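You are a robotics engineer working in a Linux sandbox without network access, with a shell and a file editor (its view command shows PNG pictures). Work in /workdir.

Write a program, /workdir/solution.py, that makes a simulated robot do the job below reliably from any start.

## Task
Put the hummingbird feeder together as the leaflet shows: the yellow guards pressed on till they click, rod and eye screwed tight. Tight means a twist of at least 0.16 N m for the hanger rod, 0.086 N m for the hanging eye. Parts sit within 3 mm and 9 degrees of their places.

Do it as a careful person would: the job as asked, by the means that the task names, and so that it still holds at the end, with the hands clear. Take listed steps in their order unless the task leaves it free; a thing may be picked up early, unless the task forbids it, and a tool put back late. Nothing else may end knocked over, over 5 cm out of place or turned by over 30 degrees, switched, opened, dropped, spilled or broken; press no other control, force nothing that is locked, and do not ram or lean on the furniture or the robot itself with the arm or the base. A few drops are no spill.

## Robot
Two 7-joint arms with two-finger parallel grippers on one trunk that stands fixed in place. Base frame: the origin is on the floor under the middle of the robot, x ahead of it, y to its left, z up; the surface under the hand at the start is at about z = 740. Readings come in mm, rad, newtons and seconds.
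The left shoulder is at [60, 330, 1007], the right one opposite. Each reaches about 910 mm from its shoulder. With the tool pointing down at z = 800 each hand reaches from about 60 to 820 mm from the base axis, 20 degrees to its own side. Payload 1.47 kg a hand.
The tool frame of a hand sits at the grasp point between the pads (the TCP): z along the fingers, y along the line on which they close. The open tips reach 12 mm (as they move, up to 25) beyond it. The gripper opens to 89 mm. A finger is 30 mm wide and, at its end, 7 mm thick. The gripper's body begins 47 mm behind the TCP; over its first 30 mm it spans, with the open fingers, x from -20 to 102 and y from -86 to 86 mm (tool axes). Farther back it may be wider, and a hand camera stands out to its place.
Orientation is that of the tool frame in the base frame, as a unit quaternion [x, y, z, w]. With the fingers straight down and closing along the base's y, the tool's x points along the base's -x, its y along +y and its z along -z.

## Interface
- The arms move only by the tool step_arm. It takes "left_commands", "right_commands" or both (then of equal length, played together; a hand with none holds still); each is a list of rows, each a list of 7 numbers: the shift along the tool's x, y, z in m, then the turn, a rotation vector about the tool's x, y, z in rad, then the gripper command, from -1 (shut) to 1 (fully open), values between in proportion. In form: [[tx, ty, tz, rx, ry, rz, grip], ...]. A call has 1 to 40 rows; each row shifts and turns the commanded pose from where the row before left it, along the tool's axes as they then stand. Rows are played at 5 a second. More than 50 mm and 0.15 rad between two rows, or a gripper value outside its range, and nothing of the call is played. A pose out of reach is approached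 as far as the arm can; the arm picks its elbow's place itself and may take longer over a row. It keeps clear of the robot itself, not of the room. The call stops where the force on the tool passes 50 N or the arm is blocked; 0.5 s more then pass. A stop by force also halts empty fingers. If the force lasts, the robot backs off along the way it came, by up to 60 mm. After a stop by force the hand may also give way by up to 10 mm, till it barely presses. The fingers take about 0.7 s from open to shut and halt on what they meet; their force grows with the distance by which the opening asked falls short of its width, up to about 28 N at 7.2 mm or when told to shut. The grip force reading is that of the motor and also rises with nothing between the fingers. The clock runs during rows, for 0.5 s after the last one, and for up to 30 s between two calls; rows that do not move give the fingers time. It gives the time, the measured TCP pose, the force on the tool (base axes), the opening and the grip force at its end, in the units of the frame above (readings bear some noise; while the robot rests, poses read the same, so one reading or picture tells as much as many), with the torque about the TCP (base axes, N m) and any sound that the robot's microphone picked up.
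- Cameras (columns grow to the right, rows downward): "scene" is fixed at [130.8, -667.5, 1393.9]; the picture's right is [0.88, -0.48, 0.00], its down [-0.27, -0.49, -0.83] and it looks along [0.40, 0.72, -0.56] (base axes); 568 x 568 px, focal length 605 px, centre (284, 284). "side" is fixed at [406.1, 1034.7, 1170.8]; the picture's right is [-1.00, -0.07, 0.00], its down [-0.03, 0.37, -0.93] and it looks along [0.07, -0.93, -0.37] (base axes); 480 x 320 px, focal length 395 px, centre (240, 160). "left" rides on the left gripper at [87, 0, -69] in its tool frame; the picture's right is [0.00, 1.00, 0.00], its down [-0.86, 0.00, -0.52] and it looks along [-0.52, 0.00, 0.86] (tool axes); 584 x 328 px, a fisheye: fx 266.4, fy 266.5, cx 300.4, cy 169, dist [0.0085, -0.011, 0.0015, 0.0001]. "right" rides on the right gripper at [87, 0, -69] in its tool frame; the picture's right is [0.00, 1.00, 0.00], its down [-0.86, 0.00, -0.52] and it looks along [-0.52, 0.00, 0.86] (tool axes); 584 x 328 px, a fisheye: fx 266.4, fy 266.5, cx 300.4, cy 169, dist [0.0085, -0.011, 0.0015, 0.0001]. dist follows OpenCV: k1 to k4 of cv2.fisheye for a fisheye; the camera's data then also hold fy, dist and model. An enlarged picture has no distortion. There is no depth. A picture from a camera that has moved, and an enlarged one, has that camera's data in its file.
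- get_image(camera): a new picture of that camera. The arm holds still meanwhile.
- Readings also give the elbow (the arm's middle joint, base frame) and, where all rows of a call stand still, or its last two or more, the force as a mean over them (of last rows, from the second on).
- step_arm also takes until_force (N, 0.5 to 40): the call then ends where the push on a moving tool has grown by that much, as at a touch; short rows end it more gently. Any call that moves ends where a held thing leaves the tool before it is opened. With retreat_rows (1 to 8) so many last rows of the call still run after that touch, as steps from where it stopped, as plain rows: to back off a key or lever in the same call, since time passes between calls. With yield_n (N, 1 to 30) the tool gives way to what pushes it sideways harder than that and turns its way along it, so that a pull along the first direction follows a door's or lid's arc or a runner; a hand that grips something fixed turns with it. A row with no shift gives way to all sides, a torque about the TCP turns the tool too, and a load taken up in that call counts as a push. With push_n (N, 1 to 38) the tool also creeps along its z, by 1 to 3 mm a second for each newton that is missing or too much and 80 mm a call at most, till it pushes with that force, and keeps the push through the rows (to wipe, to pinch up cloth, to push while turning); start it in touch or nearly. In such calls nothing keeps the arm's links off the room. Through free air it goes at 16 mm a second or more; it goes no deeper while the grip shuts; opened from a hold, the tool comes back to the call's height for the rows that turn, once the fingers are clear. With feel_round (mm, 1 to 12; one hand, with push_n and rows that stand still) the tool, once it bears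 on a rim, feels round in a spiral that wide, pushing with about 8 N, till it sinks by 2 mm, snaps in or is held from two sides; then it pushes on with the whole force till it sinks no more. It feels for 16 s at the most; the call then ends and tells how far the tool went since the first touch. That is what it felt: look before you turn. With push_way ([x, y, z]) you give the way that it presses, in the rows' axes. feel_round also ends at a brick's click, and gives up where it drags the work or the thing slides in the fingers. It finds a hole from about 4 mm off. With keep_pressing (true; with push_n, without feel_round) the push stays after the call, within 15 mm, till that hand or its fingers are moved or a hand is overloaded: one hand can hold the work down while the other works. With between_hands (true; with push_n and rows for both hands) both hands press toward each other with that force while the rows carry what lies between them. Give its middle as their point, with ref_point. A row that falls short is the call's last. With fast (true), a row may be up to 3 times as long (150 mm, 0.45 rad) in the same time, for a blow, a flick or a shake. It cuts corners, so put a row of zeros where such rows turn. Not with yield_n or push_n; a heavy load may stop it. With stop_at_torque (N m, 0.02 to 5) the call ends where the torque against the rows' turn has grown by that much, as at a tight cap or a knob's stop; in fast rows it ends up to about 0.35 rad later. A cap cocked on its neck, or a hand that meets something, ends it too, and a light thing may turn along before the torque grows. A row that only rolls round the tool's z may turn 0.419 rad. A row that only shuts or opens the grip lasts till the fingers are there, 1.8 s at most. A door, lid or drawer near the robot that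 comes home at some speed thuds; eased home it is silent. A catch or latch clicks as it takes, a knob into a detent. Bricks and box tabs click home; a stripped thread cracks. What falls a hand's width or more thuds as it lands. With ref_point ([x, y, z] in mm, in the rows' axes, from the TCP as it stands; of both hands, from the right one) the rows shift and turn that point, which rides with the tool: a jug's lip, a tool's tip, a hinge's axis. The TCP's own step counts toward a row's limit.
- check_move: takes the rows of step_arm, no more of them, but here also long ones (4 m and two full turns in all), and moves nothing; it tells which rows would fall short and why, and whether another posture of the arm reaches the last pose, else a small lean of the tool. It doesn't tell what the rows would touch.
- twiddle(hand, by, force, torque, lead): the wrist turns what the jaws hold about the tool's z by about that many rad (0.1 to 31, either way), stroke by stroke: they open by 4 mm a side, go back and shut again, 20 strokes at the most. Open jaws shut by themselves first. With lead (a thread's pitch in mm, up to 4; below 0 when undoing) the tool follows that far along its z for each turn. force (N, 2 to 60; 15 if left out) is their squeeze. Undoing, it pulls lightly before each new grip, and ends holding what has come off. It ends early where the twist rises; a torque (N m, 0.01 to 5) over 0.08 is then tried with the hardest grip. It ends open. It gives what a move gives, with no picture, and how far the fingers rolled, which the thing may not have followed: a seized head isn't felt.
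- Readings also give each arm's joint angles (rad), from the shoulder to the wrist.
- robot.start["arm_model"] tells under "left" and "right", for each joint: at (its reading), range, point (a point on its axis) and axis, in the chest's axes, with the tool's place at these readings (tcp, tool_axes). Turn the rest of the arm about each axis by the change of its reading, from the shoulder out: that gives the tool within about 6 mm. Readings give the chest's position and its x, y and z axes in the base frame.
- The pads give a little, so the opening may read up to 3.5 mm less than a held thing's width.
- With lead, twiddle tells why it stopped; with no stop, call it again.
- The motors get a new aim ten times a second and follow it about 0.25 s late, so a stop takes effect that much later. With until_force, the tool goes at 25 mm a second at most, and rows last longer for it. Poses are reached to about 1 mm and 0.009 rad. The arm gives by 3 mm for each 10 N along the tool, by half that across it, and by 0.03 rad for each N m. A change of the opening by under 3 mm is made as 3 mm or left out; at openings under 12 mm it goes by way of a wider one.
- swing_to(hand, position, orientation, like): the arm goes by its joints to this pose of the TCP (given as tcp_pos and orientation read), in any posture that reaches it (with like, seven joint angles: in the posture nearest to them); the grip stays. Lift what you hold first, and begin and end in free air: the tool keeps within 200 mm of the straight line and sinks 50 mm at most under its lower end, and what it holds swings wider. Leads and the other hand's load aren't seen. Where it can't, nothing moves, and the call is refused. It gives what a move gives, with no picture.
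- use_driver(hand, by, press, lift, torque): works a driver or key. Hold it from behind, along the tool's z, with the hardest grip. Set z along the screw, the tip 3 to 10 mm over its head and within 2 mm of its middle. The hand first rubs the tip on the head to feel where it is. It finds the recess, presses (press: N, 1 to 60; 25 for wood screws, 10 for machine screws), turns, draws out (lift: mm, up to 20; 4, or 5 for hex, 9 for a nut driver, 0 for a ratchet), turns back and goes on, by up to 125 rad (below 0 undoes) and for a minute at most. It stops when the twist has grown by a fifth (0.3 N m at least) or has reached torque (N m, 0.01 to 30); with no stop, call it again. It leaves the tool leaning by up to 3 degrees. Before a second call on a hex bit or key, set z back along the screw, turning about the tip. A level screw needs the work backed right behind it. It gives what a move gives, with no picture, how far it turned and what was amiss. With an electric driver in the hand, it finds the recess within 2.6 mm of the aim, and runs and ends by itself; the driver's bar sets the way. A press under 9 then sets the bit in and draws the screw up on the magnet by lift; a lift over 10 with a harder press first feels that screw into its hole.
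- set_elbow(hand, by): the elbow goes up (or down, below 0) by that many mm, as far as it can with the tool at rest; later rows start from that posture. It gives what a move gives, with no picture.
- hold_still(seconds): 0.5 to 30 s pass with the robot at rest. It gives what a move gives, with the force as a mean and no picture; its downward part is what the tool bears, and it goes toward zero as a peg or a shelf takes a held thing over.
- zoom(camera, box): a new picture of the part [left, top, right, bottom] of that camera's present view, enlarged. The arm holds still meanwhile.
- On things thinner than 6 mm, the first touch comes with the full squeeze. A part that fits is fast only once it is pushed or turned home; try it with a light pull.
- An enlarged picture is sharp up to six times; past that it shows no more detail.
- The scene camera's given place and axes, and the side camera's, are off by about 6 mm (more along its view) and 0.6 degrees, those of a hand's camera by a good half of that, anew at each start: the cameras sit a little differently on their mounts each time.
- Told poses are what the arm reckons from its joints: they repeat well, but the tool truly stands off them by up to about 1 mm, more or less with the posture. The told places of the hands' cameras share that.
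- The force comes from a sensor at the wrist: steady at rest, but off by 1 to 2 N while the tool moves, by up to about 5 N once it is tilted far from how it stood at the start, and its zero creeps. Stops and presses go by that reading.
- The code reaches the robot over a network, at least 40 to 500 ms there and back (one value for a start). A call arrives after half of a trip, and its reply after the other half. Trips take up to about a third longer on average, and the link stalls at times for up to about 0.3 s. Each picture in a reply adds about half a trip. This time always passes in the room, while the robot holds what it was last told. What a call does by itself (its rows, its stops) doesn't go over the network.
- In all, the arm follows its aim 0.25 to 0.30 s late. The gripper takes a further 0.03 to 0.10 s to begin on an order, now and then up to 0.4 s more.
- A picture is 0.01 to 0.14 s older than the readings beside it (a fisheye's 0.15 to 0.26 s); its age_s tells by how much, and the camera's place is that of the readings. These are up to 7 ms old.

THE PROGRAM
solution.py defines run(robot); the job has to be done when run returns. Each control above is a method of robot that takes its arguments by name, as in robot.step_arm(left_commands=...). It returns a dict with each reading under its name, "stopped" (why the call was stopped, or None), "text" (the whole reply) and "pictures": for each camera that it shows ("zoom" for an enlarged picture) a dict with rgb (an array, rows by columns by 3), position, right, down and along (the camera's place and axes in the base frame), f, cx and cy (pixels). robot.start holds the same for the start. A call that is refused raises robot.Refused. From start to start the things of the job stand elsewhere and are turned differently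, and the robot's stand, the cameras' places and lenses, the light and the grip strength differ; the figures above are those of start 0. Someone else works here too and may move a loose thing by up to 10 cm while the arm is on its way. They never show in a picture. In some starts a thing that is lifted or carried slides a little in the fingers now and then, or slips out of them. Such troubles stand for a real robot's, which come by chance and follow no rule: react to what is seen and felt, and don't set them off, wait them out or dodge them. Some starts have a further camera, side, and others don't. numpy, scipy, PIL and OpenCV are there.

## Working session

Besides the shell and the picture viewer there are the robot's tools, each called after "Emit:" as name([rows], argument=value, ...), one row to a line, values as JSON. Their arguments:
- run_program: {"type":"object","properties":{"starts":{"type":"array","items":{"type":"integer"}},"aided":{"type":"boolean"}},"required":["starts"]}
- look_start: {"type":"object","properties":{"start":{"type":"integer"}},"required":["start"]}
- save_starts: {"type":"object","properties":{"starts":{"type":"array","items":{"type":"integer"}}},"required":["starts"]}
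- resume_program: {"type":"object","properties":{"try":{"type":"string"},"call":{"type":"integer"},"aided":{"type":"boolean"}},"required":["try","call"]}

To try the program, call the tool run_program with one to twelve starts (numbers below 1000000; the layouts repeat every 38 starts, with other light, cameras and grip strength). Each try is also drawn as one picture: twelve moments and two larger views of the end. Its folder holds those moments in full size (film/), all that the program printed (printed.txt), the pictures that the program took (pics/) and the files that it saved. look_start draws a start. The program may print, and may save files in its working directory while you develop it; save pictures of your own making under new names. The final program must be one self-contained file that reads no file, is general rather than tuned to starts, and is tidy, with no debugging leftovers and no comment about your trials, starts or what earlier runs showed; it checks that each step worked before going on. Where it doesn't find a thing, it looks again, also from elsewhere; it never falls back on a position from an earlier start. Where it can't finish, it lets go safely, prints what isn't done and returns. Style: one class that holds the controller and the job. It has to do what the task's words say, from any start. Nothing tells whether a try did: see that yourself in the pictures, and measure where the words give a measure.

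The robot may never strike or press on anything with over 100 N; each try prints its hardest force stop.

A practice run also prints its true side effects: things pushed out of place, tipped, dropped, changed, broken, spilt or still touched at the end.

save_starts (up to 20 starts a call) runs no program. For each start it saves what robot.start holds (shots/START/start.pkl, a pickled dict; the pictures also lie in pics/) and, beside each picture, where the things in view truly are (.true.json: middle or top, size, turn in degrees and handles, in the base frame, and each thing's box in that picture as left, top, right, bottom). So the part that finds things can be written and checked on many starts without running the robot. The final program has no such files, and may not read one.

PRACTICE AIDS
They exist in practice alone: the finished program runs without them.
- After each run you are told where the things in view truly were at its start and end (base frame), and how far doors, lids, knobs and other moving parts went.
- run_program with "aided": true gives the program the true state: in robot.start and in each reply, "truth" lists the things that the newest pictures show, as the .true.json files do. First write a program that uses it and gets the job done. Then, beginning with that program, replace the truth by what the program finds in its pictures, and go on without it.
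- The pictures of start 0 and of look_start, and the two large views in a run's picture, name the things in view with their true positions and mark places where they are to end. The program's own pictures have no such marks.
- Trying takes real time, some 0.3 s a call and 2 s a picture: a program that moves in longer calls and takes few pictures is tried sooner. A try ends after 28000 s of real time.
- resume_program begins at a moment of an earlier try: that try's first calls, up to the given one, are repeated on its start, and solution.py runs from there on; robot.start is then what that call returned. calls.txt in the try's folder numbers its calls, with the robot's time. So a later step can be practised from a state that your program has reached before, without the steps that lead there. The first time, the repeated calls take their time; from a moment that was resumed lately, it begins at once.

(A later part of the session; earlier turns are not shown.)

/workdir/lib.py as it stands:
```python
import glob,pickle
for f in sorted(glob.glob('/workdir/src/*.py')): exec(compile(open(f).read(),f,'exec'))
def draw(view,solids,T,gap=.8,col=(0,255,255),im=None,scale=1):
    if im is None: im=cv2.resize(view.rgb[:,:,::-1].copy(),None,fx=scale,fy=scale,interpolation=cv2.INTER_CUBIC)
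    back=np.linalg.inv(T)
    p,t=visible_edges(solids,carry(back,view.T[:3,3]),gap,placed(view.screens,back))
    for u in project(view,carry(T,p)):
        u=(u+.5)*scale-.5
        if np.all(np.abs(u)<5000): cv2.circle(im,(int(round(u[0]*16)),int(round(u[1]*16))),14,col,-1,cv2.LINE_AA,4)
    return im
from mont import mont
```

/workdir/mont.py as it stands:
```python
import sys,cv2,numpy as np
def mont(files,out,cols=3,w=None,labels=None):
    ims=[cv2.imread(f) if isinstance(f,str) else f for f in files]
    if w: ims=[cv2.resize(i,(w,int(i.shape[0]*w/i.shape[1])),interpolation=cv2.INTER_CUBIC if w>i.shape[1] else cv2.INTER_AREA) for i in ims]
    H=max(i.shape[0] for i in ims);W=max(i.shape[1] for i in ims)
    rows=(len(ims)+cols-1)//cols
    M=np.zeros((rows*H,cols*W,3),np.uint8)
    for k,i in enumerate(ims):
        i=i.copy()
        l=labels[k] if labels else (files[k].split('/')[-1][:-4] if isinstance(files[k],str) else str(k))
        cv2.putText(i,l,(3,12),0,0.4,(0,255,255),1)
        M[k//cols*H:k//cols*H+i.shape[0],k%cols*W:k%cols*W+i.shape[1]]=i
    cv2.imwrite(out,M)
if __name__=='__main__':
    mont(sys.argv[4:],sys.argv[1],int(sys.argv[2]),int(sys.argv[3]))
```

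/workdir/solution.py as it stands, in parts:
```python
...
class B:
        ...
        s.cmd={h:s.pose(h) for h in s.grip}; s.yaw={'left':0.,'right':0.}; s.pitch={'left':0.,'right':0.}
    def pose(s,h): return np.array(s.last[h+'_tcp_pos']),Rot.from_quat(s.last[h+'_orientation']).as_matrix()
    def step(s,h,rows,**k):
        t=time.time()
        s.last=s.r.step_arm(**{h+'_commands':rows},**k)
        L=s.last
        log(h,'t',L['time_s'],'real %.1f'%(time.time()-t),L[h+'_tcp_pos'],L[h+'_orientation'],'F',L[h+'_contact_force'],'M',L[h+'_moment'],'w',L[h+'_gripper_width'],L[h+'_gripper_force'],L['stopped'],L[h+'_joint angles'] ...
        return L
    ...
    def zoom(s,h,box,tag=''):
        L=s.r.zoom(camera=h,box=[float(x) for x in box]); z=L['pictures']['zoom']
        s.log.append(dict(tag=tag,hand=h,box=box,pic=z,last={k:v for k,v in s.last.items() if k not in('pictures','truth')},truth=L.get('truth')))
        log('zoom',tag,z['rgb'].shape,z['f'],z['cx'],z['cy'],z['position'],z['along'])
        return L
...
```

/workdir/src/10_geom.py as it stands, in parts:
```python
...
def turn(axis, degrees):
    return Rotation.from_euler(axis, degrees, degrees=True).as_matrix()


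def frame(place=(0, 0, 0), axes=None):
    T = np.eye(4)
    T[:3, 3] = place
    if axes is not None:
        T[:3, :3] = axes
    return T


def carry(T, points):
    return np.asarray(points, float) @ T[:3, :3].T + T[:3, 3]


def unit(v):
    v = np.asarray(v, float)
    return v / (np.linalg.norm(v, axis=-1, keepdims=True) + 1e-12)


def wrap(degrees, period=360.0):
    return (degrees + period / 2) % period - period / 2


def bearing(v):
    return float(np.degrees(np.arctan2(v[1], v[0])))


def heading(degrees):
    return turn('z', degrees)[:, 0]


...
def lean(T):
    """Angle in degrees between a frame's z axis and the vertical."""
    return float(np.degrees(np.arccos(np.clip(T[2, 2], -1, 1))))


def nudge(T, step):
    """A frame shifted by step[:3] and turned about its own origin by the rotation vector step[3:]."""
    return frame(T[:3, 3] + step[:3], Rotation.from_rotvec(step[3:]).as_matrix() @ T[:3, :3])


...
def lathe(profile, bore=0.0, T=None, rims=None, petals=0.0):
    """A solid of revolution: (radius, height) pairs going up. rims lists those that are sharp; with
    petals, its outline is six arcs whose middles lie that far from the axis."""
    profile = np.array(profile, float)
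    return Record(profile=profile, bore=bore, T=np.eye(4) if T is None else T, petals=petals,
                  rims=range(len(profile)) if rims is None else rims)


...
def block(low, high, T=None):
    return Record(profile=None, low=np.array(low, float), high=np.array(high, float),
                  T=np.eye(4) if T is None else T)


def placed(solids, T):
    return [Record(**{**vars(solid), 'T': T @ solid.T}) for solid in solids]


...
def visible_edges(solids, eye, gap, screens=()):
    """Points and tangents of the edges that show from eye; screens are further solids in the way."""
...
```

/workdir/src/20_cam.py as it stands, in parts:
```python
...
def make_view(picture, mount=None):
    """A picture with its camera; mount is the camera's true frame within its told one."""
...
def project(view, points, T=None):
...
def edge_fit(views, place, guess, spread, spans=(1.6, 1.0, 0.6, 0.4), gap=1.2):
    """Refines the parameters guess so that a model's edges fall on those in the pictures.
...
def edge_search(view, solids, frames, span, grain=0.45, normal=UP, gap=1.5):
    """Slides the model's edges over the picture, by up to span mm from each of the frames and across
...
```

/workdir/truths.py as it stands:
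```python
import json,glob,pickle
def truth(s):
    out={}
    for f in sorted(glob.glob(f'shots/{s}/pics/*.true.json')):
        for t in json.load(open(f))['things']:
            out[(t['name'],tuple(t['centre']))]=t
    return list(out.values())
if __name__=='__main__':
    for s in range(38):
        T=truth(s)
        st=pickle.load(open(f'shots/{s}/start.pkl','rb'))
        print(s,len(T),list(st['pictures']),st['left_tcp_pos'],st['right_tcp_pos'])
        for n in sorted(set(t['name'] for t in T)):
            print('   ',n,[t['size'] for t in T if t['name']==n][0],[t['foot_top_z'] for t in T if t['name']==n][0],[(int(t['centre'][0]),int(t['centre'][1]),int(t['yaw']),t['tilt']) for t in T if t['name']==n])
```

View /workdir/v/a.png

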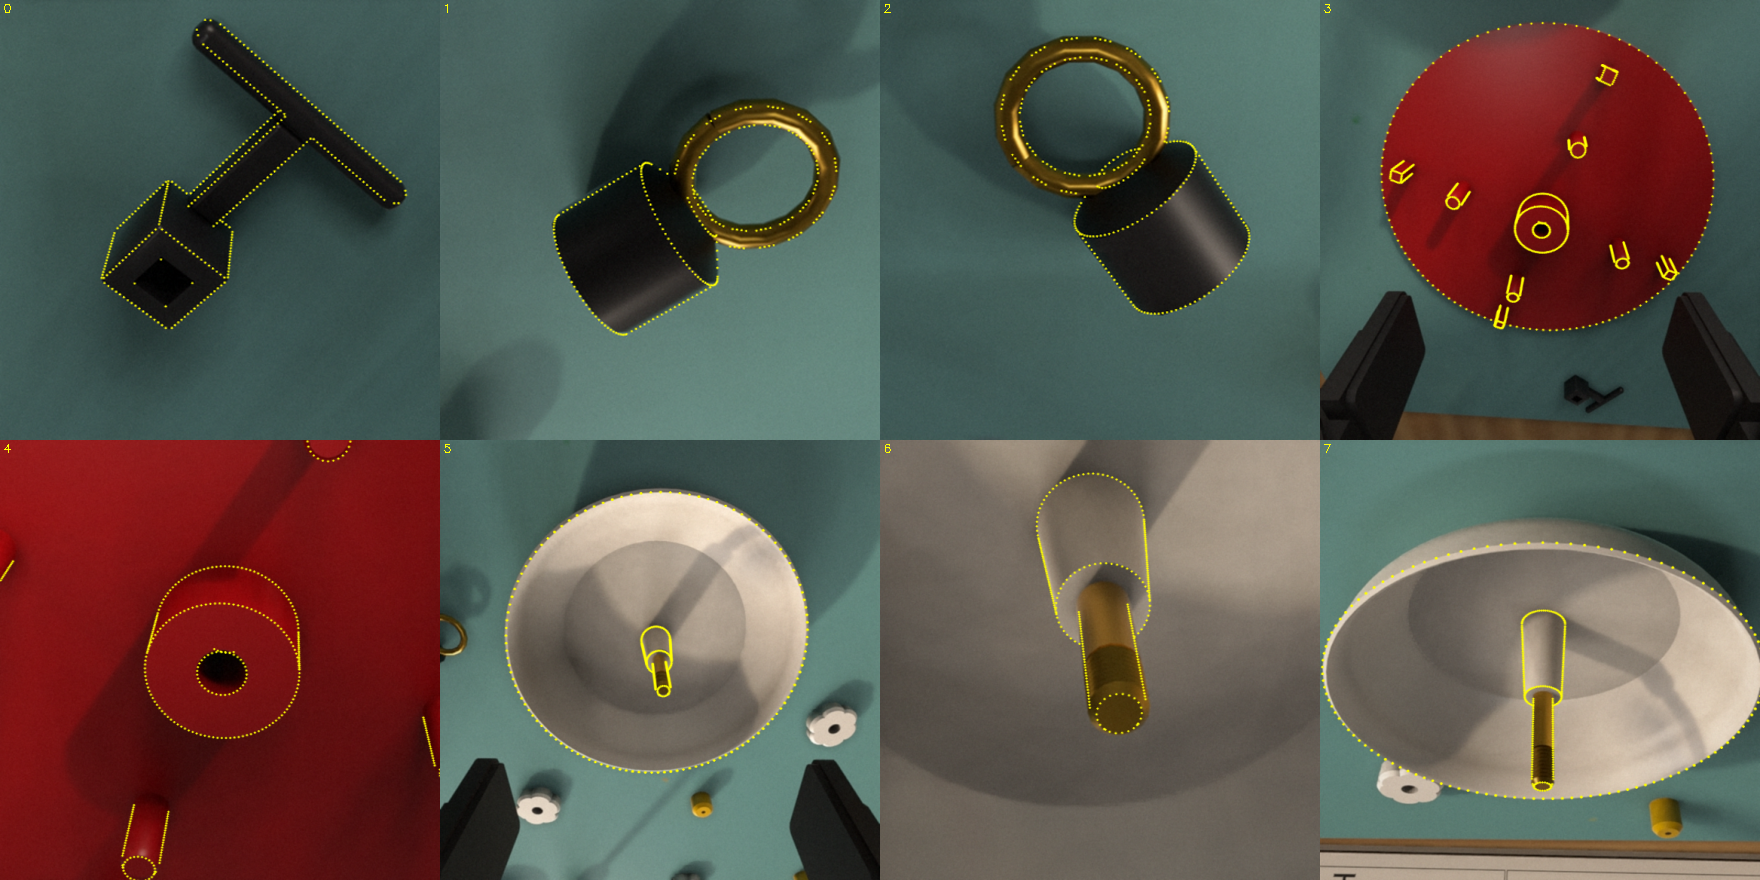

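```bash
cd /workdir
cat > src/15_parts.py <<'E'
# ---------------------------------------------------------------- the parts
# Each part's frame lies in the middle of its underside, z up its hole; a perch's arm runs along x.

PORT_RADIUS, POST_RADIUS = 47.0, 78.0       # of the cover's round and square pegs
PLATE, HUB_TOP, PORT_TOP, POST_TOP = 3.0, 19.5, 23.5, 18.0
RIM, STUD_TOP = 35.0, 68.0
COLLAR_TOP, ROD_TOP = 96.0, 129.0


def cover_solids():
    solids = [lathe([(92, 0), (92, PLATE)]), lathe([(14, PLATE), (14, HUB_TOP)], bore=4.5)]
    for k in range(4):
        T = frame(axes=turn('z', 90 * k))
        solids += [lathe([(3.9, PLATE), (3.9, PORT_TOP - 2), (3.25, PORT_TOP)], rims=[2],
                         T=T @ frame([PORT_RADIUS, 0, 0])),
                   block([POST_RADIUS - 2.75, -2.75, PLATE], [POST_RADIUS + 2.75, 2.75, POST_TOP], T)]
    return solids


SHAPES = {
    'basin': [lathe([(82, RIM - 0.3), (82, RIM)], bore=80.3, rims=[1]), lathe([(9, 3), (7, RIM)]),
              lathe([(3.9, RIM), (3.9, STUD_TOP - 1.6), (2.85, STUD_TOP)], rims=[2])],
    'cover': cover_solids(),
    'flower': [lathe([(18, 0.4), (18, 7.4), (16.1, 9.4)], bore=4.45, petals=8)],
    'guard': [lathe([(8.47, 0), (8.47, 11.5), (5.95, 14)]), lathe([(1.7, 14.1), (1.7, 14.11)], rims=[1])],
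    'perch': [block([-7.15, -7.15, 0], [7.15, 7.15, 14.4]), block([-3.25, -3.25, 14.5], [3.25, 3.25, 14.51]),
              block([6, -2.7, 0], [30.5, 2.7, 4.2]),
              lathe([(1, -22), (2.45, -20), (2.45, 20), (1, 22)], rims=[], T=frame([31.3, 0, 2.45], turn('x', 90)))],
    'rod': [lathe([(11.8, 0), (11.8, 20), (4.4, 25), (4.4, COLLAR_TOP - 2.5)], rims=[0, 1, 2]),
            lathe([(8.9, COLLAR_TOP - 2.5), (8.9, COLLAR_TOP)]),
            lathe([(2.95, COLLAR_TOP), (2.95, ROD_TOP - 1.2), (2, ROD_TOP)], rims=[2])],
    'moat': [lathe([(25, 0), (25, 24)], bore=22.4), lathe([(6.55, 0), (6.55, 24)], bore=3.45, rims=[1]),
             lathe([(23, 0.1), (23, 2.5)], rims=[])],
    'eye': [lathe([(10.75, 0), (10.75, 16), (4.5, 20)], rims=[0, 1]), lathe([(3.15, -0.11), (3.15, -0.1)], rims=[0])],
}
E
cat > exp.py <<'E'
import time,pickle,os
LOG=open('log.txt','w')
def log(*a): print(*a,file=LOG,flush=True)
np.set_printoptions(precision=2,suppress=True,linewidth=220)
DOWN=np.diag([-1.,1.,-1.])
SH={'left':np.array([60,330,1007.]),'right':np.array([60,-330,1007.])}
CAM=frame([87.,0,-69],np.array([[0,1,0],[-.8558,0,-.5172],[-.5172,0,.8558]]).T)
def tool(yaw,pitch=0.): return turn('z',yaw)@DOWN@turn('y',pitch)
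def tip(w): return np.sqrt(55**2-(w/2-9)**2)-29.9
def draw(view,solids,T,gap=1,col=(0,255,255),im=None):
    if im is None: im=view.rgb[:,:,::-1].copy()
    back=np.linalg.inv(T); p,t=visible_edges(solids,carry(back,view.T[:3,3]),gap,placed(view.screens,back))
    for u in project(view,carry(T,p)):
        if np.all(np.abs(u)<5000): cv2.circle(im,(int(round(u[0]*16)),int(round(u[1]*16))),14,col,-1,cv2.LINE_AA,4)
    return im
class X:
    def __init__(s,robot):
        s.r=robot; s.last=robot.start; s.n=0; s.views=[]
        if 'left_tcp_pos' not in s.last: s.last=robot.hold_still(seconds=.5)
        s.mount={h:pickle.load(open(f'/workdir/m_{h}.pkl','rb')) for h in SH}
        s.grip={h:s.last[h+'_gripper_width']/44.4-1 for h in SH}; s.grip={h:float(np.clip(g,-1,1)) for h,g in s.grip.items()}; s.aim={h:s.pose(h) for h in SH}
    def pose(s,h): return frame(s.last[h+'_tcp_pos'],Rotation.from_quat(s.last[h+'_orientation']).as_matrix())
    def note(s,h,what):
        L=s.last; extra=[x for x in L['text'].split('\n') if not x.startswith(('left_','right_','chest','time','left joints','right joints'))]
        log(s.r._n,what,h,'t',L['time_s'],L[h+'_tcp_pos'],'F',L.get(h+'_mean force',L[h+'_contact_force']),'M',L[h+'_moment'],'w',L[h+'_gripper_width'],L[h+'_gripper_force'],*extra)
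    def step(s,h,rows,what='',**k):
        s.last=s.r.step_arm(**{h+'_commands':[[float(x) for x in r] for r in rows]},**k); s.note(h,what+str(k or '')); return s.last
    def split(s,h,T):
        sw=Rotation.align_vectors([T[:3,2]],[-UP])[0]; yaw=bearing((sw.inv().as_matrix()@T[:3,:3]@DOWN)[:,0])
        return sw.as_rotvec(),wrap(yaw-bearing(T[:3,3]-SH[h])-180)
    def go(s,h,p,R=None,step=45.,rest=0,**k):
        A=s.aim[h]; B=frame(p,A[:3,:3] if R is None else R)
        (t0,f0),(t1,f1)=s.split(h,A),s.split(h,B); q=np.degrees(s.last[h+'_joint angles'][6])*(1 if h=='left' else -1); f0=q+wrap(f0-q)
        if R is None: f1=f0+wrap(f1-f0)
        y0=f0+bearing(A[:3,3]-SH[h])+180; y1=f1+bearing(B[:3,3]-SH[h])+180
        n=max(1,int(np.ceil(max(np.linalg.norm(B[:3,3]-A[:3,3])/step,(abs(np.radians(y1-y0))+np.linalg.norm(t1-t0))/.145))))
        rows=[];P=A
        for u in np.arange(1,n+1)/n:
            Q=frame(A[:3,3]+u*(B[:3,3]-A[:3,3]),Rotation.from_rotvec(t0+u*(t1-t0)).as_matrix()@tool(y0+u*(y1-y0))); D=np.linalg.inv(P)@Q; P=Q
            rows.append([*D[:3,3]/1000,*Rotation.from_matrix(D[:3,:3]).as_rotvec(),s.grip[h]])
        rows+=[[0]*6+[s.grip[h]]]*rest
        for i in range(0,len(rows),40): L=s.step(h,rows[i:i+40],'go',**k)
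        M=s.pose(h)
        if L['stopped']:
            d=unit(B[:3,3]-A[:3,3]); B=frame(A[:3,3]+d*((M[:3,3]-A[:3,3])@d),B[:3,:3])
        s.aim[h]=B
        if np.linalg.norm(M[:3,3]-B[:3,3])>2.5 or 'push_n' in k: log('  resync',M[:3,3]-B[:3,3]); s.aim[h]=M
        return L
    def by(s,h,d,**k): return s.go(h,s.aim[h][:3,3]+d,**k)
    def jaws(s,h,w,rest=0):
        s.grip[h]=float(np.clip(w/44.4-1,-1,1)); return s.step(h,[[0]*6+[s.grip[h]]]*(1+rest),'jaws')
    def still(s,h,t=.5): s.last=s.r.hold_still(seconds=t); s.note(h,'still')
    def see(s,h,P,r):
        if h in SH:
            v=Record(T=s.pose(h)@CAM@s.mount[h],f=266.4,centre=np.array([300.4,169]),dist=[0,0,0,0]); W,H=584,328
        else: v=make_view(s.start0[h]); H,W=v.rgb.shape[:2]
        uv=project(v,P); k=v.f*r/np.linalg.norm(P-v.T[:3,3])
        L=s.r.zoom(camera=h,box=[float(x) for x in (max(0,uv[0]-k),max(0,uv[1]-k),min(W,uv[0]+k),min(H,uv[1]+k))])
        v=make_view(L['pictures']['zoom'],s.mount.get(h)); v.n=s.r._n; v.truth=L.get('truth')
        if h in SH:
            w=s.last[h+'_gripper_width']; t=tip(w); v.tool=v.told@np.linalg.inv(CAM)
            v.screens=placed([block([-16.5,w/2-.5,-30],[16.5,w/2+16,t+1.5]),block([-16.5,-w/2-16,-30],[16.5,-w/2+.5,t+1.5])],s.pose(h))
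        s.views.append(v); return v
    def truth(s,v,name):
        for t in v.truth or []:
            if name in t['name'] or t['centre'][2]>772: log('    truth',t['name'],t['centre'],t['yaw'],t['tilt'],t['foot_top_z'])
    def fit(s,v,kind,T,yaws=(0,),span=6,spread=(2,2,.4,1e-5,1e-5,.1),solids=None):
        S=solids or SHAPES[kind]
        sc,T=edge_search(v,S,[T@frame(axes=turn('z',a)) for a in yaws],span)[0]
        x,sh=edge_fit([v],lambda x,w:(S,nudge(T,x),w.T),[0]*6,spread)
        T=nudge(T,x); log('  fit',v.n,kind,T[:3,3],'yaw %.1f lean %.1f score %.2f share %.2f'%(bearing(T[:,0]),lean(T),sc,sh))
        cv2.imwrite(f'fit{v.n:03d}_{kind}.png',draw(v,S,T)); return T
    def pick(s,h,kind,P,yaw,width,tipz,yaws=(0,),r=35,hover=90,lift=60):
        P=np.array(P,float)
        s.go(h,[*s.aim[h][:2,3],max(s.aim[h][2,3],P[2]+hover+60)]); s.go(h,P+[0,0,hover+60],tool(yaw)); s.jaws(h,min(88,width+20)); s.go(h,P+[0,0,hover],rest=3)
        T=s.fit(s.see(h,P+[0,0,8],r),kind,frame(P),yaws)
        if kind in('flower','perch'):
            a=bearing(T[:,0]); yaw+=wrap(a-yaw,60 if kind=='flower' else 180)
        s.go(h,T[:3,3]+[0,0,tipz+tip(width)+12],tool(yaw)); s.by(h,[0,0,-12],step=6,rest=1); s.jaws(h,0); G=np.linalg.inv(s.pose(h))@T; log('  G0',G[:3,3])
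        s.by(h,[0,0,lift],step=25,rest=3)
        T=s.pose(h)@G; T=s.fit(s.see(h,T[:3,3]+[0,0,8],min(r,60)),kind,T,span=3,spread=(2,2,.5,.03,.03,.05))
        G=np.linalg.inv(s.pose(h))@T; log('  G',G[:3,3]); return G
    def over(s,h,G,T,dz,**k):
        Q=frame(T[:3,3]+[0,0,dz],T[:3,:3])@np.linalg.inv(G); return s.go(h,Q[:3,3],Q[:3,:3],**k)
    def where(s,h,G,T): log('  rel',(s.pose(h)@G)[:3,3]-T[:3,3])
E
cat > build.py <<'E'
import glob,sys
src='\n\n'.join(open(f).read().rstrip('\n')+'\n' for f in sorted(glob.glob('/workdir/src/*.py')))
for f in sys.argv[1:]: src+='\n\n'+open(f).read()
open('/workdir/solution.py','w').write(src)
E
cat > e1.py <<'E'
def run(robot):
    x=X(robot); h='left'; x.start0=robot.start['pictures']
    x.go('right',[330,-400,1000],tool(-170))
    G=x.pick(h,'basin',[615,76,746],150,15,22,r=100,hover=150,lift=15)
    B=frame([600,30,746],(x.pose(h)@G)[:3,:3]); x.over(h,G,B,12,step=20); x.over(h,G,B,-3,step=1.5,until_force=3); x.where(h,G,B); x.jaws(h,36); x.by(h,[0,0,100],rest=3)
    B=x.fit(x.see(h,B[:3,3]+[0,0,35],95),'basin',frame(B[:3,3]))
    G=x.pick(h,'cover',[636,305,746],159,28,5,yaws=np.arange(155,164,1.5),r=100,hover=120,lift=110)
    C=frame(B[:3,3]+[0,0,RIM],turn('z',45+90)); x.over(h,G,C,70,step=30); x.over(h,G,C,37,step=15,rest=1); x.where(h,G,C)
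    x.over(h,G,C,22,step=1.5,until_force=3); x.where(h,G,C); x.over(h,G,C,-3,step=2,until_force=4); x.where(h,G,C); x.jaws(h,44); x.by(h,[0,0,80],rest=3)
    v=x.see(h,C[:3,3],100); C=x.fit(v,'cover',C,yaws=(-3,-1.5,0,1.5,3)); x.truth(v,'cover')
    # flower
    G=x.pick(h,'flower',[520,-67,746],190,34,1.5,yaws=range(0,60,10))
    a=bearing(C[:,0])+90; P=C[:3,3]+PORT_RADIUS*heading(a)+[0,0,PLATE]; yaw=bearing(-x.pose(h)[:,0]); 
    F=frame(P,turn('z',a-yaw)@(x.pose(h)@G)[:3,:3]); x.by(h,[0,0,50]); x.over(h,G,F,70,rest=3)
    C=x.fit(x.see(h,C[:3,3]+[0,0,10],85),'cover',C,span=2); F[:3,3]=C[:3,3]+PORT_RADIUS*heading(bearing(C[:,0])+90)+[0,0,PLATE]
    x.over(h,G,F,24,step=15,rest=1); x.where(h,G,F); x.over(h,G,F,-3,step=1.5,until_force=3); x.where(h,G,F); x.jaws(h,44); x.by(h,[0,0,60],rest=3)
    v=x.see(h,F[:3,3]+[0,0,5],30); x.fit(v,'flower',F,span=2); x.truth(v,'flower')
    # guard
    G=x.pick(h,'guard',[435,10,746],150,17,3,r=20); x.go('right',[360,-150,830],tool(-90),rest=2)
    x.go(h,[400,20,900],tool(180),rest=3); x.see('right',(x.pose(h)@G)[:3,3],110)
    x.go('right',[330,-400,1000],tool(-170))
    yaw=bearing(-x.pose(h)[:,0]); U=frame(F[:3,3]+[0,0,9.4],turn('z',a-yaw)@(x.pose(h)@G)[:3,:3]); x.over(h,G,U,70,rest=3)
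    C=x.fit(x.see(h,C[:3,3]+[0,0,10],85),'cover',C,span=2); U[:3,3]=C[:3,3]+PORT_RADIUS*heading(bearing(C[:,0])+90)+[0,0,PLATE+9.4]
    x.over(h,G,U,15,step=15,rest=1); x.where(h,G,U); x.over(h,G,U,-3,step=1,until_force=3); x.where(h,G,U)
    for i in range(9):
        L=x.by(h,[0,0,-1.2],rest=2); x.aim[h]=x.aim[h]; x.where(h,G,U)
        if abs(L[h+'_contact_force'][2])>34: break
    x.jaws(h,30); x.by(h,[0,0,60],rest=3); v=x.see(h,U[:3,3]+[0,0,5],30); x.fit(v,'guard',U,span=2,spread=(1,1,3,1e-5,1e-5,1e-5)); x.truth(v,'guard')
    # perch
    G=x.pick(h,'perch',[470,160,746],228,14.5,3,yaws=(-135,-132,-129),r=45)
    Q=frame(C[:3,3]+POST_RADIUS*heading(a)+[0,0,PLATE],turn('z',a)); x.by(h,[0,0,50]); x.over(h,G,Q,70,rest=3)
    C=x.fit(x.see(h,C[:3,3]+40*heading(a)+[0,0,10],70),'cover',C,span=2); a=bearing(C[:,0])+90; Q=frame(C[:3,3]+POST_RADIUS*heading(a)+[0,0,PLATE],turn('z',a))
    x.over(h,G,Q,19,step=15,rest=1); x.where(h,G,Q); x.over(h,G,Q,-2,step=1,until_force=2); x.where(h,G,Q)
    for i in range(4): x.by(h,[0,0,-.8],rest=2); x.where(h,G,Q)
    v=x.see(h,Q[:3,3]+[0,0,5],45); x.truth(v,'perch'); x.see('scene',C[:3,3],130)
    pickle.dump(dict(B=B,C=C,G=G,Q=Q),open('state.pkl','wb'))
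E
sed -i 's/if np.linalg.norm(M\[:3,3\]-B\[:3,3\])>2.5 or/if (np.linalg.norm(M[:3,3]-B[:3,3])>2.5 and abs(L[h+"_contact_force"][2])<4) or/' exp.py
python3 build.py exp.py e1.py
```

```text
(no output)
```

Emit:
run_program(starts=[0], aided=true)

```text
start 0: the program ran to its end; ended at 144 s after 102 calls; force stops 0; side effects: fd flower0 is still touched; fd perch1 is still touched; picture: runs/007_start0/film.png
truly, at the start (base frame, mm): feeder basin middle [615.0, 76.0, 780.0], turned 96.0 degrees; feeder cover middle [636.0, 305.0, 758.0], turned 159.0 degrees; port flower middle [520.0, -67.0, 751.0], turned -20.0 degrees; feeder perch middle [467.0, 519.0, 753.0], turned 20.0 degrees; port flower middle [647.0, -190.0, 751.0], turned -33.0 degrees; feeder perch middle [460.0, 151.0, 753.0], turned -132.0 degrees; port flower middle [745.0, 6.0, 751.0], turned -46.0 degrees; feeder perch middle [460.0, 349.0, 753.0], turned -88.0 degrees; port flower middle [667.0, -330.0, 751.0], turned -156.0 degrees; feeder perch middle [598.0, 468.0, 753.0], turned 142.0 degrees; ant moat middle [455.0, -222.0, 758.0], turned -100.0 degrees; bee guard middle [783.0, 145.0, 753.0], turned 19.0 degrees; bee guard middle [435.0, 10.0, 753.0], turned -48.0 degrees; bee guard middle [654.0, -71.0, 753.0], turned 92.0 degrees; bee guard middle [767.0, -188.0, 753.0], turned 157.0 degrees; hanger rod middle [530.0, -210.0, 810.0], turned 0.0 degrees
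truly, at the end (base frame, mm): feeder basin middle [600.0, 31.0, 780.0], turned 96.0 degrees; feeder cover middle [600.0, 30.0, 794.0], turned 135.0 degrees; port flower middle [567.0, -4.0, 791.0], turned 16.0 degrees; feeder perch middle [467.0, 519.0, 753.0], turned 20.0 degrees; port flower middle [647.0, -190.0, 751.0], turned -33.0 degrees; feeder perch middle [537.0, -35.0, 800.0], turned -135.0 degrees; port flower middle [745.0, 6.0, 751.0], turned -46.0 degrees; feeder perch middle [460.0, 349.0, 753.0], turned -88.0 degrees; port flower middle [667.0, -330.0, 751.0], turned -156.0 degrees; feeder perch middle [598.0, 468.0, 753.0], turned 142.0 degrees; ant moat middle [455.0, -222.0, 758.0], turned -100.0 degrees; bee guard middle [783.0, 145.0, 753.0], turned 19.0 degrees; bee guard middle [567.0, -4.0, 805.0], turned 37.0 degrees; bee guard middle [654.0, -71.0, 753.0], turned 92.0 degrees; bee guard middle [767.0, -188.0, 753.0], turned 157.0 degrees; hanger rod middle [530.0, -210.0, 810.0], turned 0.0 degrees
```

```bash
cd /workdir; d=$(ls -d runs/*|tail -1); echo $d; sed -E 's/stopped in row ([0-9]+) \((left|right) hand\): the force on the tool changed.*tool got/TOUCH/; s/ (left|right) t [0-9.]+//; s/ M \[[^]]*\]//' $d/log.txt | cut -c1-170
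```

```text
runs/007_start0
2 go [329.1, -400.0, 1000.1] F [0.1, -0.1, 0.2] w 88.8 0.1
3 go [384.1, 258.7, 1055.5] F [-0.04, 0.03, 0.33] w 88.8 0.1
4 go [615.2, 76.4, 957.3] F [0.2, 0.0, 0.5] w 88.8 0.0
5 jaws [615.1, 76.2, 956.9] F [0.23, -0.01, 0.26] w 35.6 0.2
6 go [614.8, 76.4, 896.6] F [0.35, -0.14, 0.06] w 35.6 0.1
  fit 7 basin [615.77  76.2  745.81] yaw 0.0 lean 0.0 score 0.72 share 0.65
8 go [615.8, 77.1, 805.1] F [0.2, -0.1, 0.3] w 35.6 0.1
9 go [615.9, 76.8, 793.4] F [0.1, 0.2, 0.5] w 35.6 0.2
10 jaws [615.7, 76.5, 793.5] F [-0.12, -0.16, 0.63] w 15.2 27.7
  G0 [ 0.18  0.13 47.69]
11 go [616.4, 76.7, 808.8] F [0.06, 0.06, -1.06] w 15.2 28.5
  fit 12 basin [617.02  76.23 761.14] yaw 0.0 lean 0.1 score 0.51 share 0.69
  G [ 0.82 -0.11 47.66]
13 go [599.6, 30.6, 806.7] F [0.2, 0.1, -1.1] w 15.2 27.6
14 go{'until_force': 3} [600.0, 30.8, 793.5] F [0.5, 0.0, 0.0] w 15.2 27.6 TOUCH
  rel [ 0.62  0.33 -0.16]
15 jaws [599.2, 31.2, 792.2] F [0.17, 0.11, 0.36] w 36.4 0.0
16 go [599.5, 30.5, 892.4] F [-0.25, 0.24, 0.64] w 36.4 0.0
  fit 17 basin [600.56  30.46 745.92] yaw 0.0 lean 0.0 score 0.74 share 0.62
18 go [599.7, 30.5, 926.1] F [-0.1, 0.1, 0.3] w 36.4 0.0
19 go [636.6, 304.2, 925.2] F [0.0, -0.5, 0.5] w 36.4 0.0
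20 jaws [636.3, 305.5, 925.1] F [0.01, 0.16, 0.32] w 48.4 0.0
21 go [636.5, 305.3, 865.4] F [0.0, 0.09, 0.16] w 48.4 0.1
  fit 22 cover [636.8  304.74 745.58] yaw 159.3 lean 0.0 score 0.59 share 0.69
23 go [637.4, 305.3, 786.6] F [0.0, 0.2, 0.5] w 48.4 0.0
24 go [637.5, 305.4, 774.7] F [-0.3, 0.2, 0.7] w 48.4 0.1
25 jaws [637.6, 305.4, 775.1] F [-0.22, 0.21, 1.1] w 27.9 27.4
  G0 [-0.52  0.85 29.52]
26 go [637.5, 304.8, 884.4] F [-0.08, 0.1, -0.45] w 27.9 27.1
  fit 27 cover [637.24 304.43 854.57] yaw 159.4 lean 0.2 score 0.54 share 0.74
  G [-0.13  0.32 29.83]
28 go [601.9, 30.7, 880.1] F [0.3, 0.1, -1.2] w 27.9 27.6
29 go [601.7, 30.9, 846.7] F [0.0, 0.3, -0.6] w 27.9 27.8
  rel [ 0.74  0.41 35.95]
30 go{'until_force': 3} [601.2, 30.8, 831.5] F [0.0, 0.0, -0.3] w 27.9 28.4
  rel [ 0.16  0.28 20.75]
31 go{'until_force': 4} [601.4, 30.4, 811.3] F [0.0, 0.1, 0.8] w 27.9 27.4 TOUCH
  rel [ 0.41 -0.14  0.55]
32 jaws [601.4, 30.4, 811.3] F [-0.08, 0.17, 0.63] w 44.5 0.1
33 go [601.1, 30.5, 891.5] F [-0.19, 0.17, 0.93] w 44.5 0.1
  fit 34 cover [600.97  31.1  780.95] yaw 134.8 lean 0.0 score 0.57 share 0.75
    truth feeder basin [600.0, 31.0, 780.0] 96.0 0 [746.0, 814.0]
    truth feeder cover [600.0, 31.0, 794.0] 135.0 0 [782.0, 806.0]
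    truth hanger rod [530.0, -210.0, 810.0] 0.0 0 [746.0, 875.0]
35 go [600.9, 30.3, 895.7] F [-0.1, 0.2, 0.4] w 44.5 0.0
36 go [519.8, -66.4, 895.9] F [-0.1, 0.0, 0.5] w 44.5 0.1
37 jaws [520.0, -66.2, 896.0] F [-0.07, 0.17, 0.6] w 54.3 0.1
38 go [520.1, -66.8, 836.1] F [-0.07, 0.11, 0.24] w 54.3 0.0
  fit 39 flower [521.03 -67.23 745.94] yaw 9.9 lean 0.0 score 0.75 share 0.83
40 go [521.0, -66.7, 784.3] F [0.0, 0.0, 1.1] w 54.3 0.1
41 go [520.9, -67.1, 771.5] F [0.0, 0.2, 0.8] w 54.3 0.0
42 jaws [520.9, -67.1, 771.5] F [-0.11, 0.13, 0.81] w 34.8 27.8
  G0 [ 0.11  0.15 25.56]
43 go [521.3, -67.0, 832.2] F [-0.25, 0.18, 0.53] w 34.8 27.7
  fit 44 flower [521.49 -67.31 806.55] yaw 10.2 lean 0.4 score 0.54 share 0.77
  G [ 0.13  0.33 25.65]
45 go [520.9, -66.9, 881.7] F [-0.1, -0.1, -0.2] w 34.8 28.2
46 go [567.6, -1.4, 879.6] F [-0.06, 0.09, 0.25] w 34.8 28.0
  fit 47 cover [601.29  30.36 781.13] yaw 134.9 lean 0.0 score 0.57 share 0.73
48 go [567.4, -2.5, 833.6] F [-0.1, 0.1, 0.4] w 34.8 27.8
  rel [-0.29  0.19 23.81]
49 go{'until_force': 3} [567.5, -2.3, 811.4] F [0.3, -0.1, 1.1] w 34.8 27.7 TOUCH
  rel [-0.23  0.37  1.61]
50 jaws [567.5, -2.3, 811.3] F [0.19, -0.17, 0.66] w 43.9 0.1
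51 go [567.6, -1.5, 871.8] F [-0.17, -0.11, 0.65] w 43.9 0.1
  fit 52 flower [567.26  -4.06 784.18] yaw 45.6 lean 0.4 score 0.71 share 0.91
    truth feeder basin [600.0, 31.0, 780.0] 96.0 0 [746.0, 814.0]
    truth feeder cover [600.0, 31.0, 794.0] 135.0 0 [782.0, 806.0]
    truth port flower [567.0, -3.0, 791.0] 15.0 0 [786.0, 796.0]
    truth port flower [647.0, -190.0, 751.0] -33.0 0 [746.0, 756.0]
    truth port flower [745.0, 6.0, 751.0] -46.0 0 [746.0, 756.0]
    truth port flower [667.0, -330.0, 751.0] -156.0 0 [746.0, 756.0]
    truth hanger rod [530.0, -210.0, 810.0] 0.0 0 [746.0, 875.0]
53 go [567.2, -1.8, 896.4] F [0.0, -0.1, 0.3] w 43.9 0.1
54 go [434.4, 10.2, 896.0] F [0.3, 0.0, 0.3] w 43.9 0.1
55 jaws [434.6, 10.0, 896.1] F [0.17, 0.17, 0.43] w 36.8 0.1
56 go [434.8, 11.0, 836.3] F [0.12, 0.0, 0.1] w 36.8 0.0
  fit 57 guard [436.33   9.55 746.  ] yaw 0.0 lean 0.0 score 0.79 share 0.99
58 go [437.1, 10.0, 786.3] F [0.2, 0.3, 0.5] w 36.8 0.0
59 go [436.5, 10.3, 774.0] F [-0.1, 0.0, 0.6] w 36.8 0.1
60 jaws [436.5, 10.3, 774.1] F [-0.15, 0.19, 0.69] w 16.8 27.6
  G0 [ 0.21  0.68 28.1 ]
61 go [436.2, 9.8, 834.4] F [-0.17, 0.23, 0.43] w 16.8 27.9
  fit 62 guard [437.07   9.56 806.28] yaw 0.0 lean 0.4 score 0.60 share 0.98
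  G [ 0.86 -0.28 28.12]
63 go [358.9, -150.4, 829.5] F [0.18, 0.31, -0.3] w 88.8 0.1
64 go [400.5, 20.4, 899.9] F [-0.01, 0.48, 0.66] w 16.8 27.9
66 go [329.5, -400.4, 1000.7] F [0.3, -0.1, 0.2] w 88.8 0.1
67 go [567.1, -3.8, 891.6] F [0.46, -0.1, 0.46] w 16.8 28.3
  fit 68 cover [601.27  30.22 781.04] yaw 135.0 lean 0.0 score 0.65 share 0.72
69 go [567.3, -3.7, 836.4] F [0.0, 0.3, 0.6] w 16.8 27.9
  rel [-0.25 -0.   14.84]
70 go{'until_force': 3} [567.4, -3.7, 833.6] F [0.0, 0.2, 0.9] w 16.8 27.9 TOUCH
  rel [-0.15 -0.   12.04]
71 go [567.5, -3.8, 833.6] F [-0.35, 0.38, 2.69] w 16.8 27.9
  rel [-0.05 -0.1  12.04]
72 go [567.5, -3.8, 833.6] F [-1.08, 0.77, 4.9] w 16.8 27.9
  rel [-0.05 -0.1  12.04]
73 go [567.6, -3.9, 833.6] F [-1.8, 1.13, 6.48] w 16.8 27.6
  rel [ 0.05 -0.2  12.04]
74 go [568.0, -4.2, 833.7] F [-2.74, 1.6, 9.29] w 16.8 27.8
  rel [ 0.45 -0.5  12.14]
75 go [568.1, -4.2, 833.7] F [-2.16, 1.32, 10.47] w 16.8 28.0
  rel [ 0.57 -0.55 12.14]
76 go [568.2, -4.3, 833.7] F [-2.77, 1.63, 12.01] w 16.8 28.2
  rel [ 0.67 -0.65 12.14]
77 go [568.4, -4.4, 833.7] F [-3.6, 2.05, 13.63] w 16.8 27.9
  rel [ 0.87 -0.75 12.14]
78 go [568.8, -4.4, 833.6] F [-4.39, 2.42, 15.2] w 16.8 28.1
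  rel [ 1.27 -0.75 12.04]
79 go [568.9, -4.5, 833.5] F [-3.9, 2.15, 17.25] w 16.8 27.7
  rel [ 1.44 -0.88 11.94]
80 jaws [568.5, -4.0, 833.5] F [0.06, 0.26, 0.73] w 29.6 0.1
81 go [567.6, -3.5, 883.1] F [-0.09, 0.09, 0.7] w 29.6 0.1
  fit 82 guard [567.81  -4.71 793.71] yaw 75.1 lean 0.1 score 0.76 share 0.83
    truth feeder basin [600.0, 31.0, 780.0] 96.0 0 [746.0, 814.0]
    truth feeder cover [601.0, 30.0, 794.0] 135.0 0 [782.0, 806.0]
    truth port flower [568.0, -4.0, 791.0] 16.0 0 [786.0, 796.0]
    truth bee guard [783.0, 145.0, 753.0] 19.0 0 [746.0, 760.0]
    truth bee guard [568.0, -3.0, 805.0] 38.0 0 [798.0, 812.0]
    truth bee guard [654.0, -71.0, 753.0] 92.0 0 [746.0, 760.0]
    truth bee guard [767.0, -188.0, 753.0] 157.0 0 [746.0, 760.0]
    truth hanger rod [530.0, -210.0, 810.0] 0.0 0 [746.0, 875.0]
83 go [567.1, -3.5, 896.2] F [-0.1, -0.3, 0.3] w 29.6 0.0
84 go [468.8, 160.6, 895.7] F [-0.2, 0.0, 0.0] w 29.6 0.1
85 jaws [469.6, 160.2, 896.0] F [0.27, 0.03, 0.37] w 34.8 0.1
86 go [469.5, 160.9, 835.9] F [0.22, -0.18, 0.08] w 34.8 0.0
  fit 87 perch [470.42 160.8  746.  ] yaw -132.2 lean 0.0 score 0.76 share 0.94
88 go [470.4, 160.5, 785.6] F [-0.3, -0.2, 0.5] w 34.8 0.0
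89 go [470.2, 160.8, 774.3] F [-0.2, 0.0, 0.9] w 34.8 0.0
90 jaws [470.3, 160.8, 774.3] F [-0.23, -0.12, 0.77] w 15.2 28.4
  G0 [-0.05  0.09 28.3 ]
91 go [470.0, 161.2, 834.4] F [-0.15, 0.34, 0.56] w 15.2 27.5
  fit 92 perch [471.13 161.02 806.06] yaw -132.3 lean 0.7 score 0.59 share 0.89
  G [ 0.5   0.97 28.34]
93 go [470.1, 161.1, 884.1] F [-0.4, 0.1, 0.8] w 15.2 28.2
94 go [544.0, -24.5, 881.6] F [0.11, -0.31, 0.34] w 15.2 27.6
  fit 95 cover [602.08  29.87 780.97] yaw 135.4 lean 0.0 score 0.61 share 0.73
96 go [545.8, -25.3, 831.0] F [-0.1, -0.2, 0.5] w 15.2 28.1
  rel [-0.45 -0.11 18.69]
97 go{'until_force': 2} [546.1, -24.9, 821.1] F [0.1, 0.1, 1.2] w 15.2 27.7 TOUCH
  rel [-0.17  0.34  8.79]
98 go [546.3, -25.0, 821.0] F [0.01, 0.11, 2.51] w 15.2 28.2
  rel [0.11 0.21 8.69]
99 go [546.3, -25.0, 820.9] F [0.49, -0.2, 3.11] w 15.2 28.5
  rel [0.11 0.21 8.59]
100 go [546.3, -25.0, 820.9] F [-0.73, 0.44, 5.14] w 15.2 27.6
  rel [0.11 0.21 8.59]
101 go [546.4, -25.1, 820.8] F [-1.57, 0.94, 6.84] w 15.2 27.9
  rel [0.21 0.11 8.49]
    truth feeder basin [600.0, 31.0, 780.0] 96.0 0 [746.0, 814.0]
    truth feeder cover [600.0, 30.0, 794.0] 135.0 0 [782.0, 806.0]
    truth port flower [567.0, -4.0, 791.0] 16.0 0 [786.0, 796.0]
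    truth feeder perch [467.0, 519.0, 753.0] 20.0 0 [746.0, 761.0]
    truth feeder perch [537.0, -35.0, 800.0] -135.0 0 [793.0, 808.0]
    truth feeder perch [460.0, 349.0, 753.0] -88.0 0 [746.0, 761.0]
    truth feeder perch [598.0, 468.0, 753.0] 142.0 0 [746.0, 761.0]
    truth bee guard [567.0, -3.0, 805.0] 37.0 0 [798.0, 812.0]
    truth hanger rod [530.0, -210.0, 810.0] 0.0 0 [746.0, 875.0]
```

```bash
cd /workdir; d=runs/007_start0; python3 mont.py v/a.png 4 440 $d/pics/065_zoom.png $d/fit062_guard.png $d/fit082_guard.png $d/fit095_cover.png $d/fit092_perch.png $d/fit027_cover.png $d/pics/102_zoom.png $d/pics/103_zoom.png; ls $d/pics | tail -5
```

```text
115_zoom.png
123_zoom.json
123_zoom.png
124_zoom.json
124_zoom.png[ WARN:0@0.010] global loadsave.cpp:275 findDecoder imread_('runs/007_start0/pics/065_zoom.png'): can't open/read file: check file path/integrity
[ WARN:0@0.047] global loadsave.cpp:275 findDecoder imread_('runs/007_start0/pics/102_zoom.png'): can't open/read file: check file path/integrity
[ WARN:0@0.047] global loadsave.cpp:275 findDecoder imread_('runs/007_start0/pics/103_zoom.png'): can't open/read file: check file path/integrity
Traceback (most recent call last):
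  File "/workdir/mont.py", line 15, in <module>
    mont(sys.argv[4:],sys.argv[1],int(sys.argv[2]),int(sys.argv[3]))
    ~~~~^^^^^^^^^^^^^^^^^^^^^^^^^^^^^^^^^^^^^^^^^^^^^^^^^^^^^^^^^^^^
  File "/workdir/mont.py", line 4, in mont
    if w: ims=[cv2.resize(i,(w,int(i.shape[0]*w/i.shape[1])),interpolation=cv2.INTER_CUBIC if w>i.shape[1] else cv2.INTER_AREA) for i in ims]
                                   ^^^^^^^
AttributeError: 'NoneType' object has no attribute 'shape'
```

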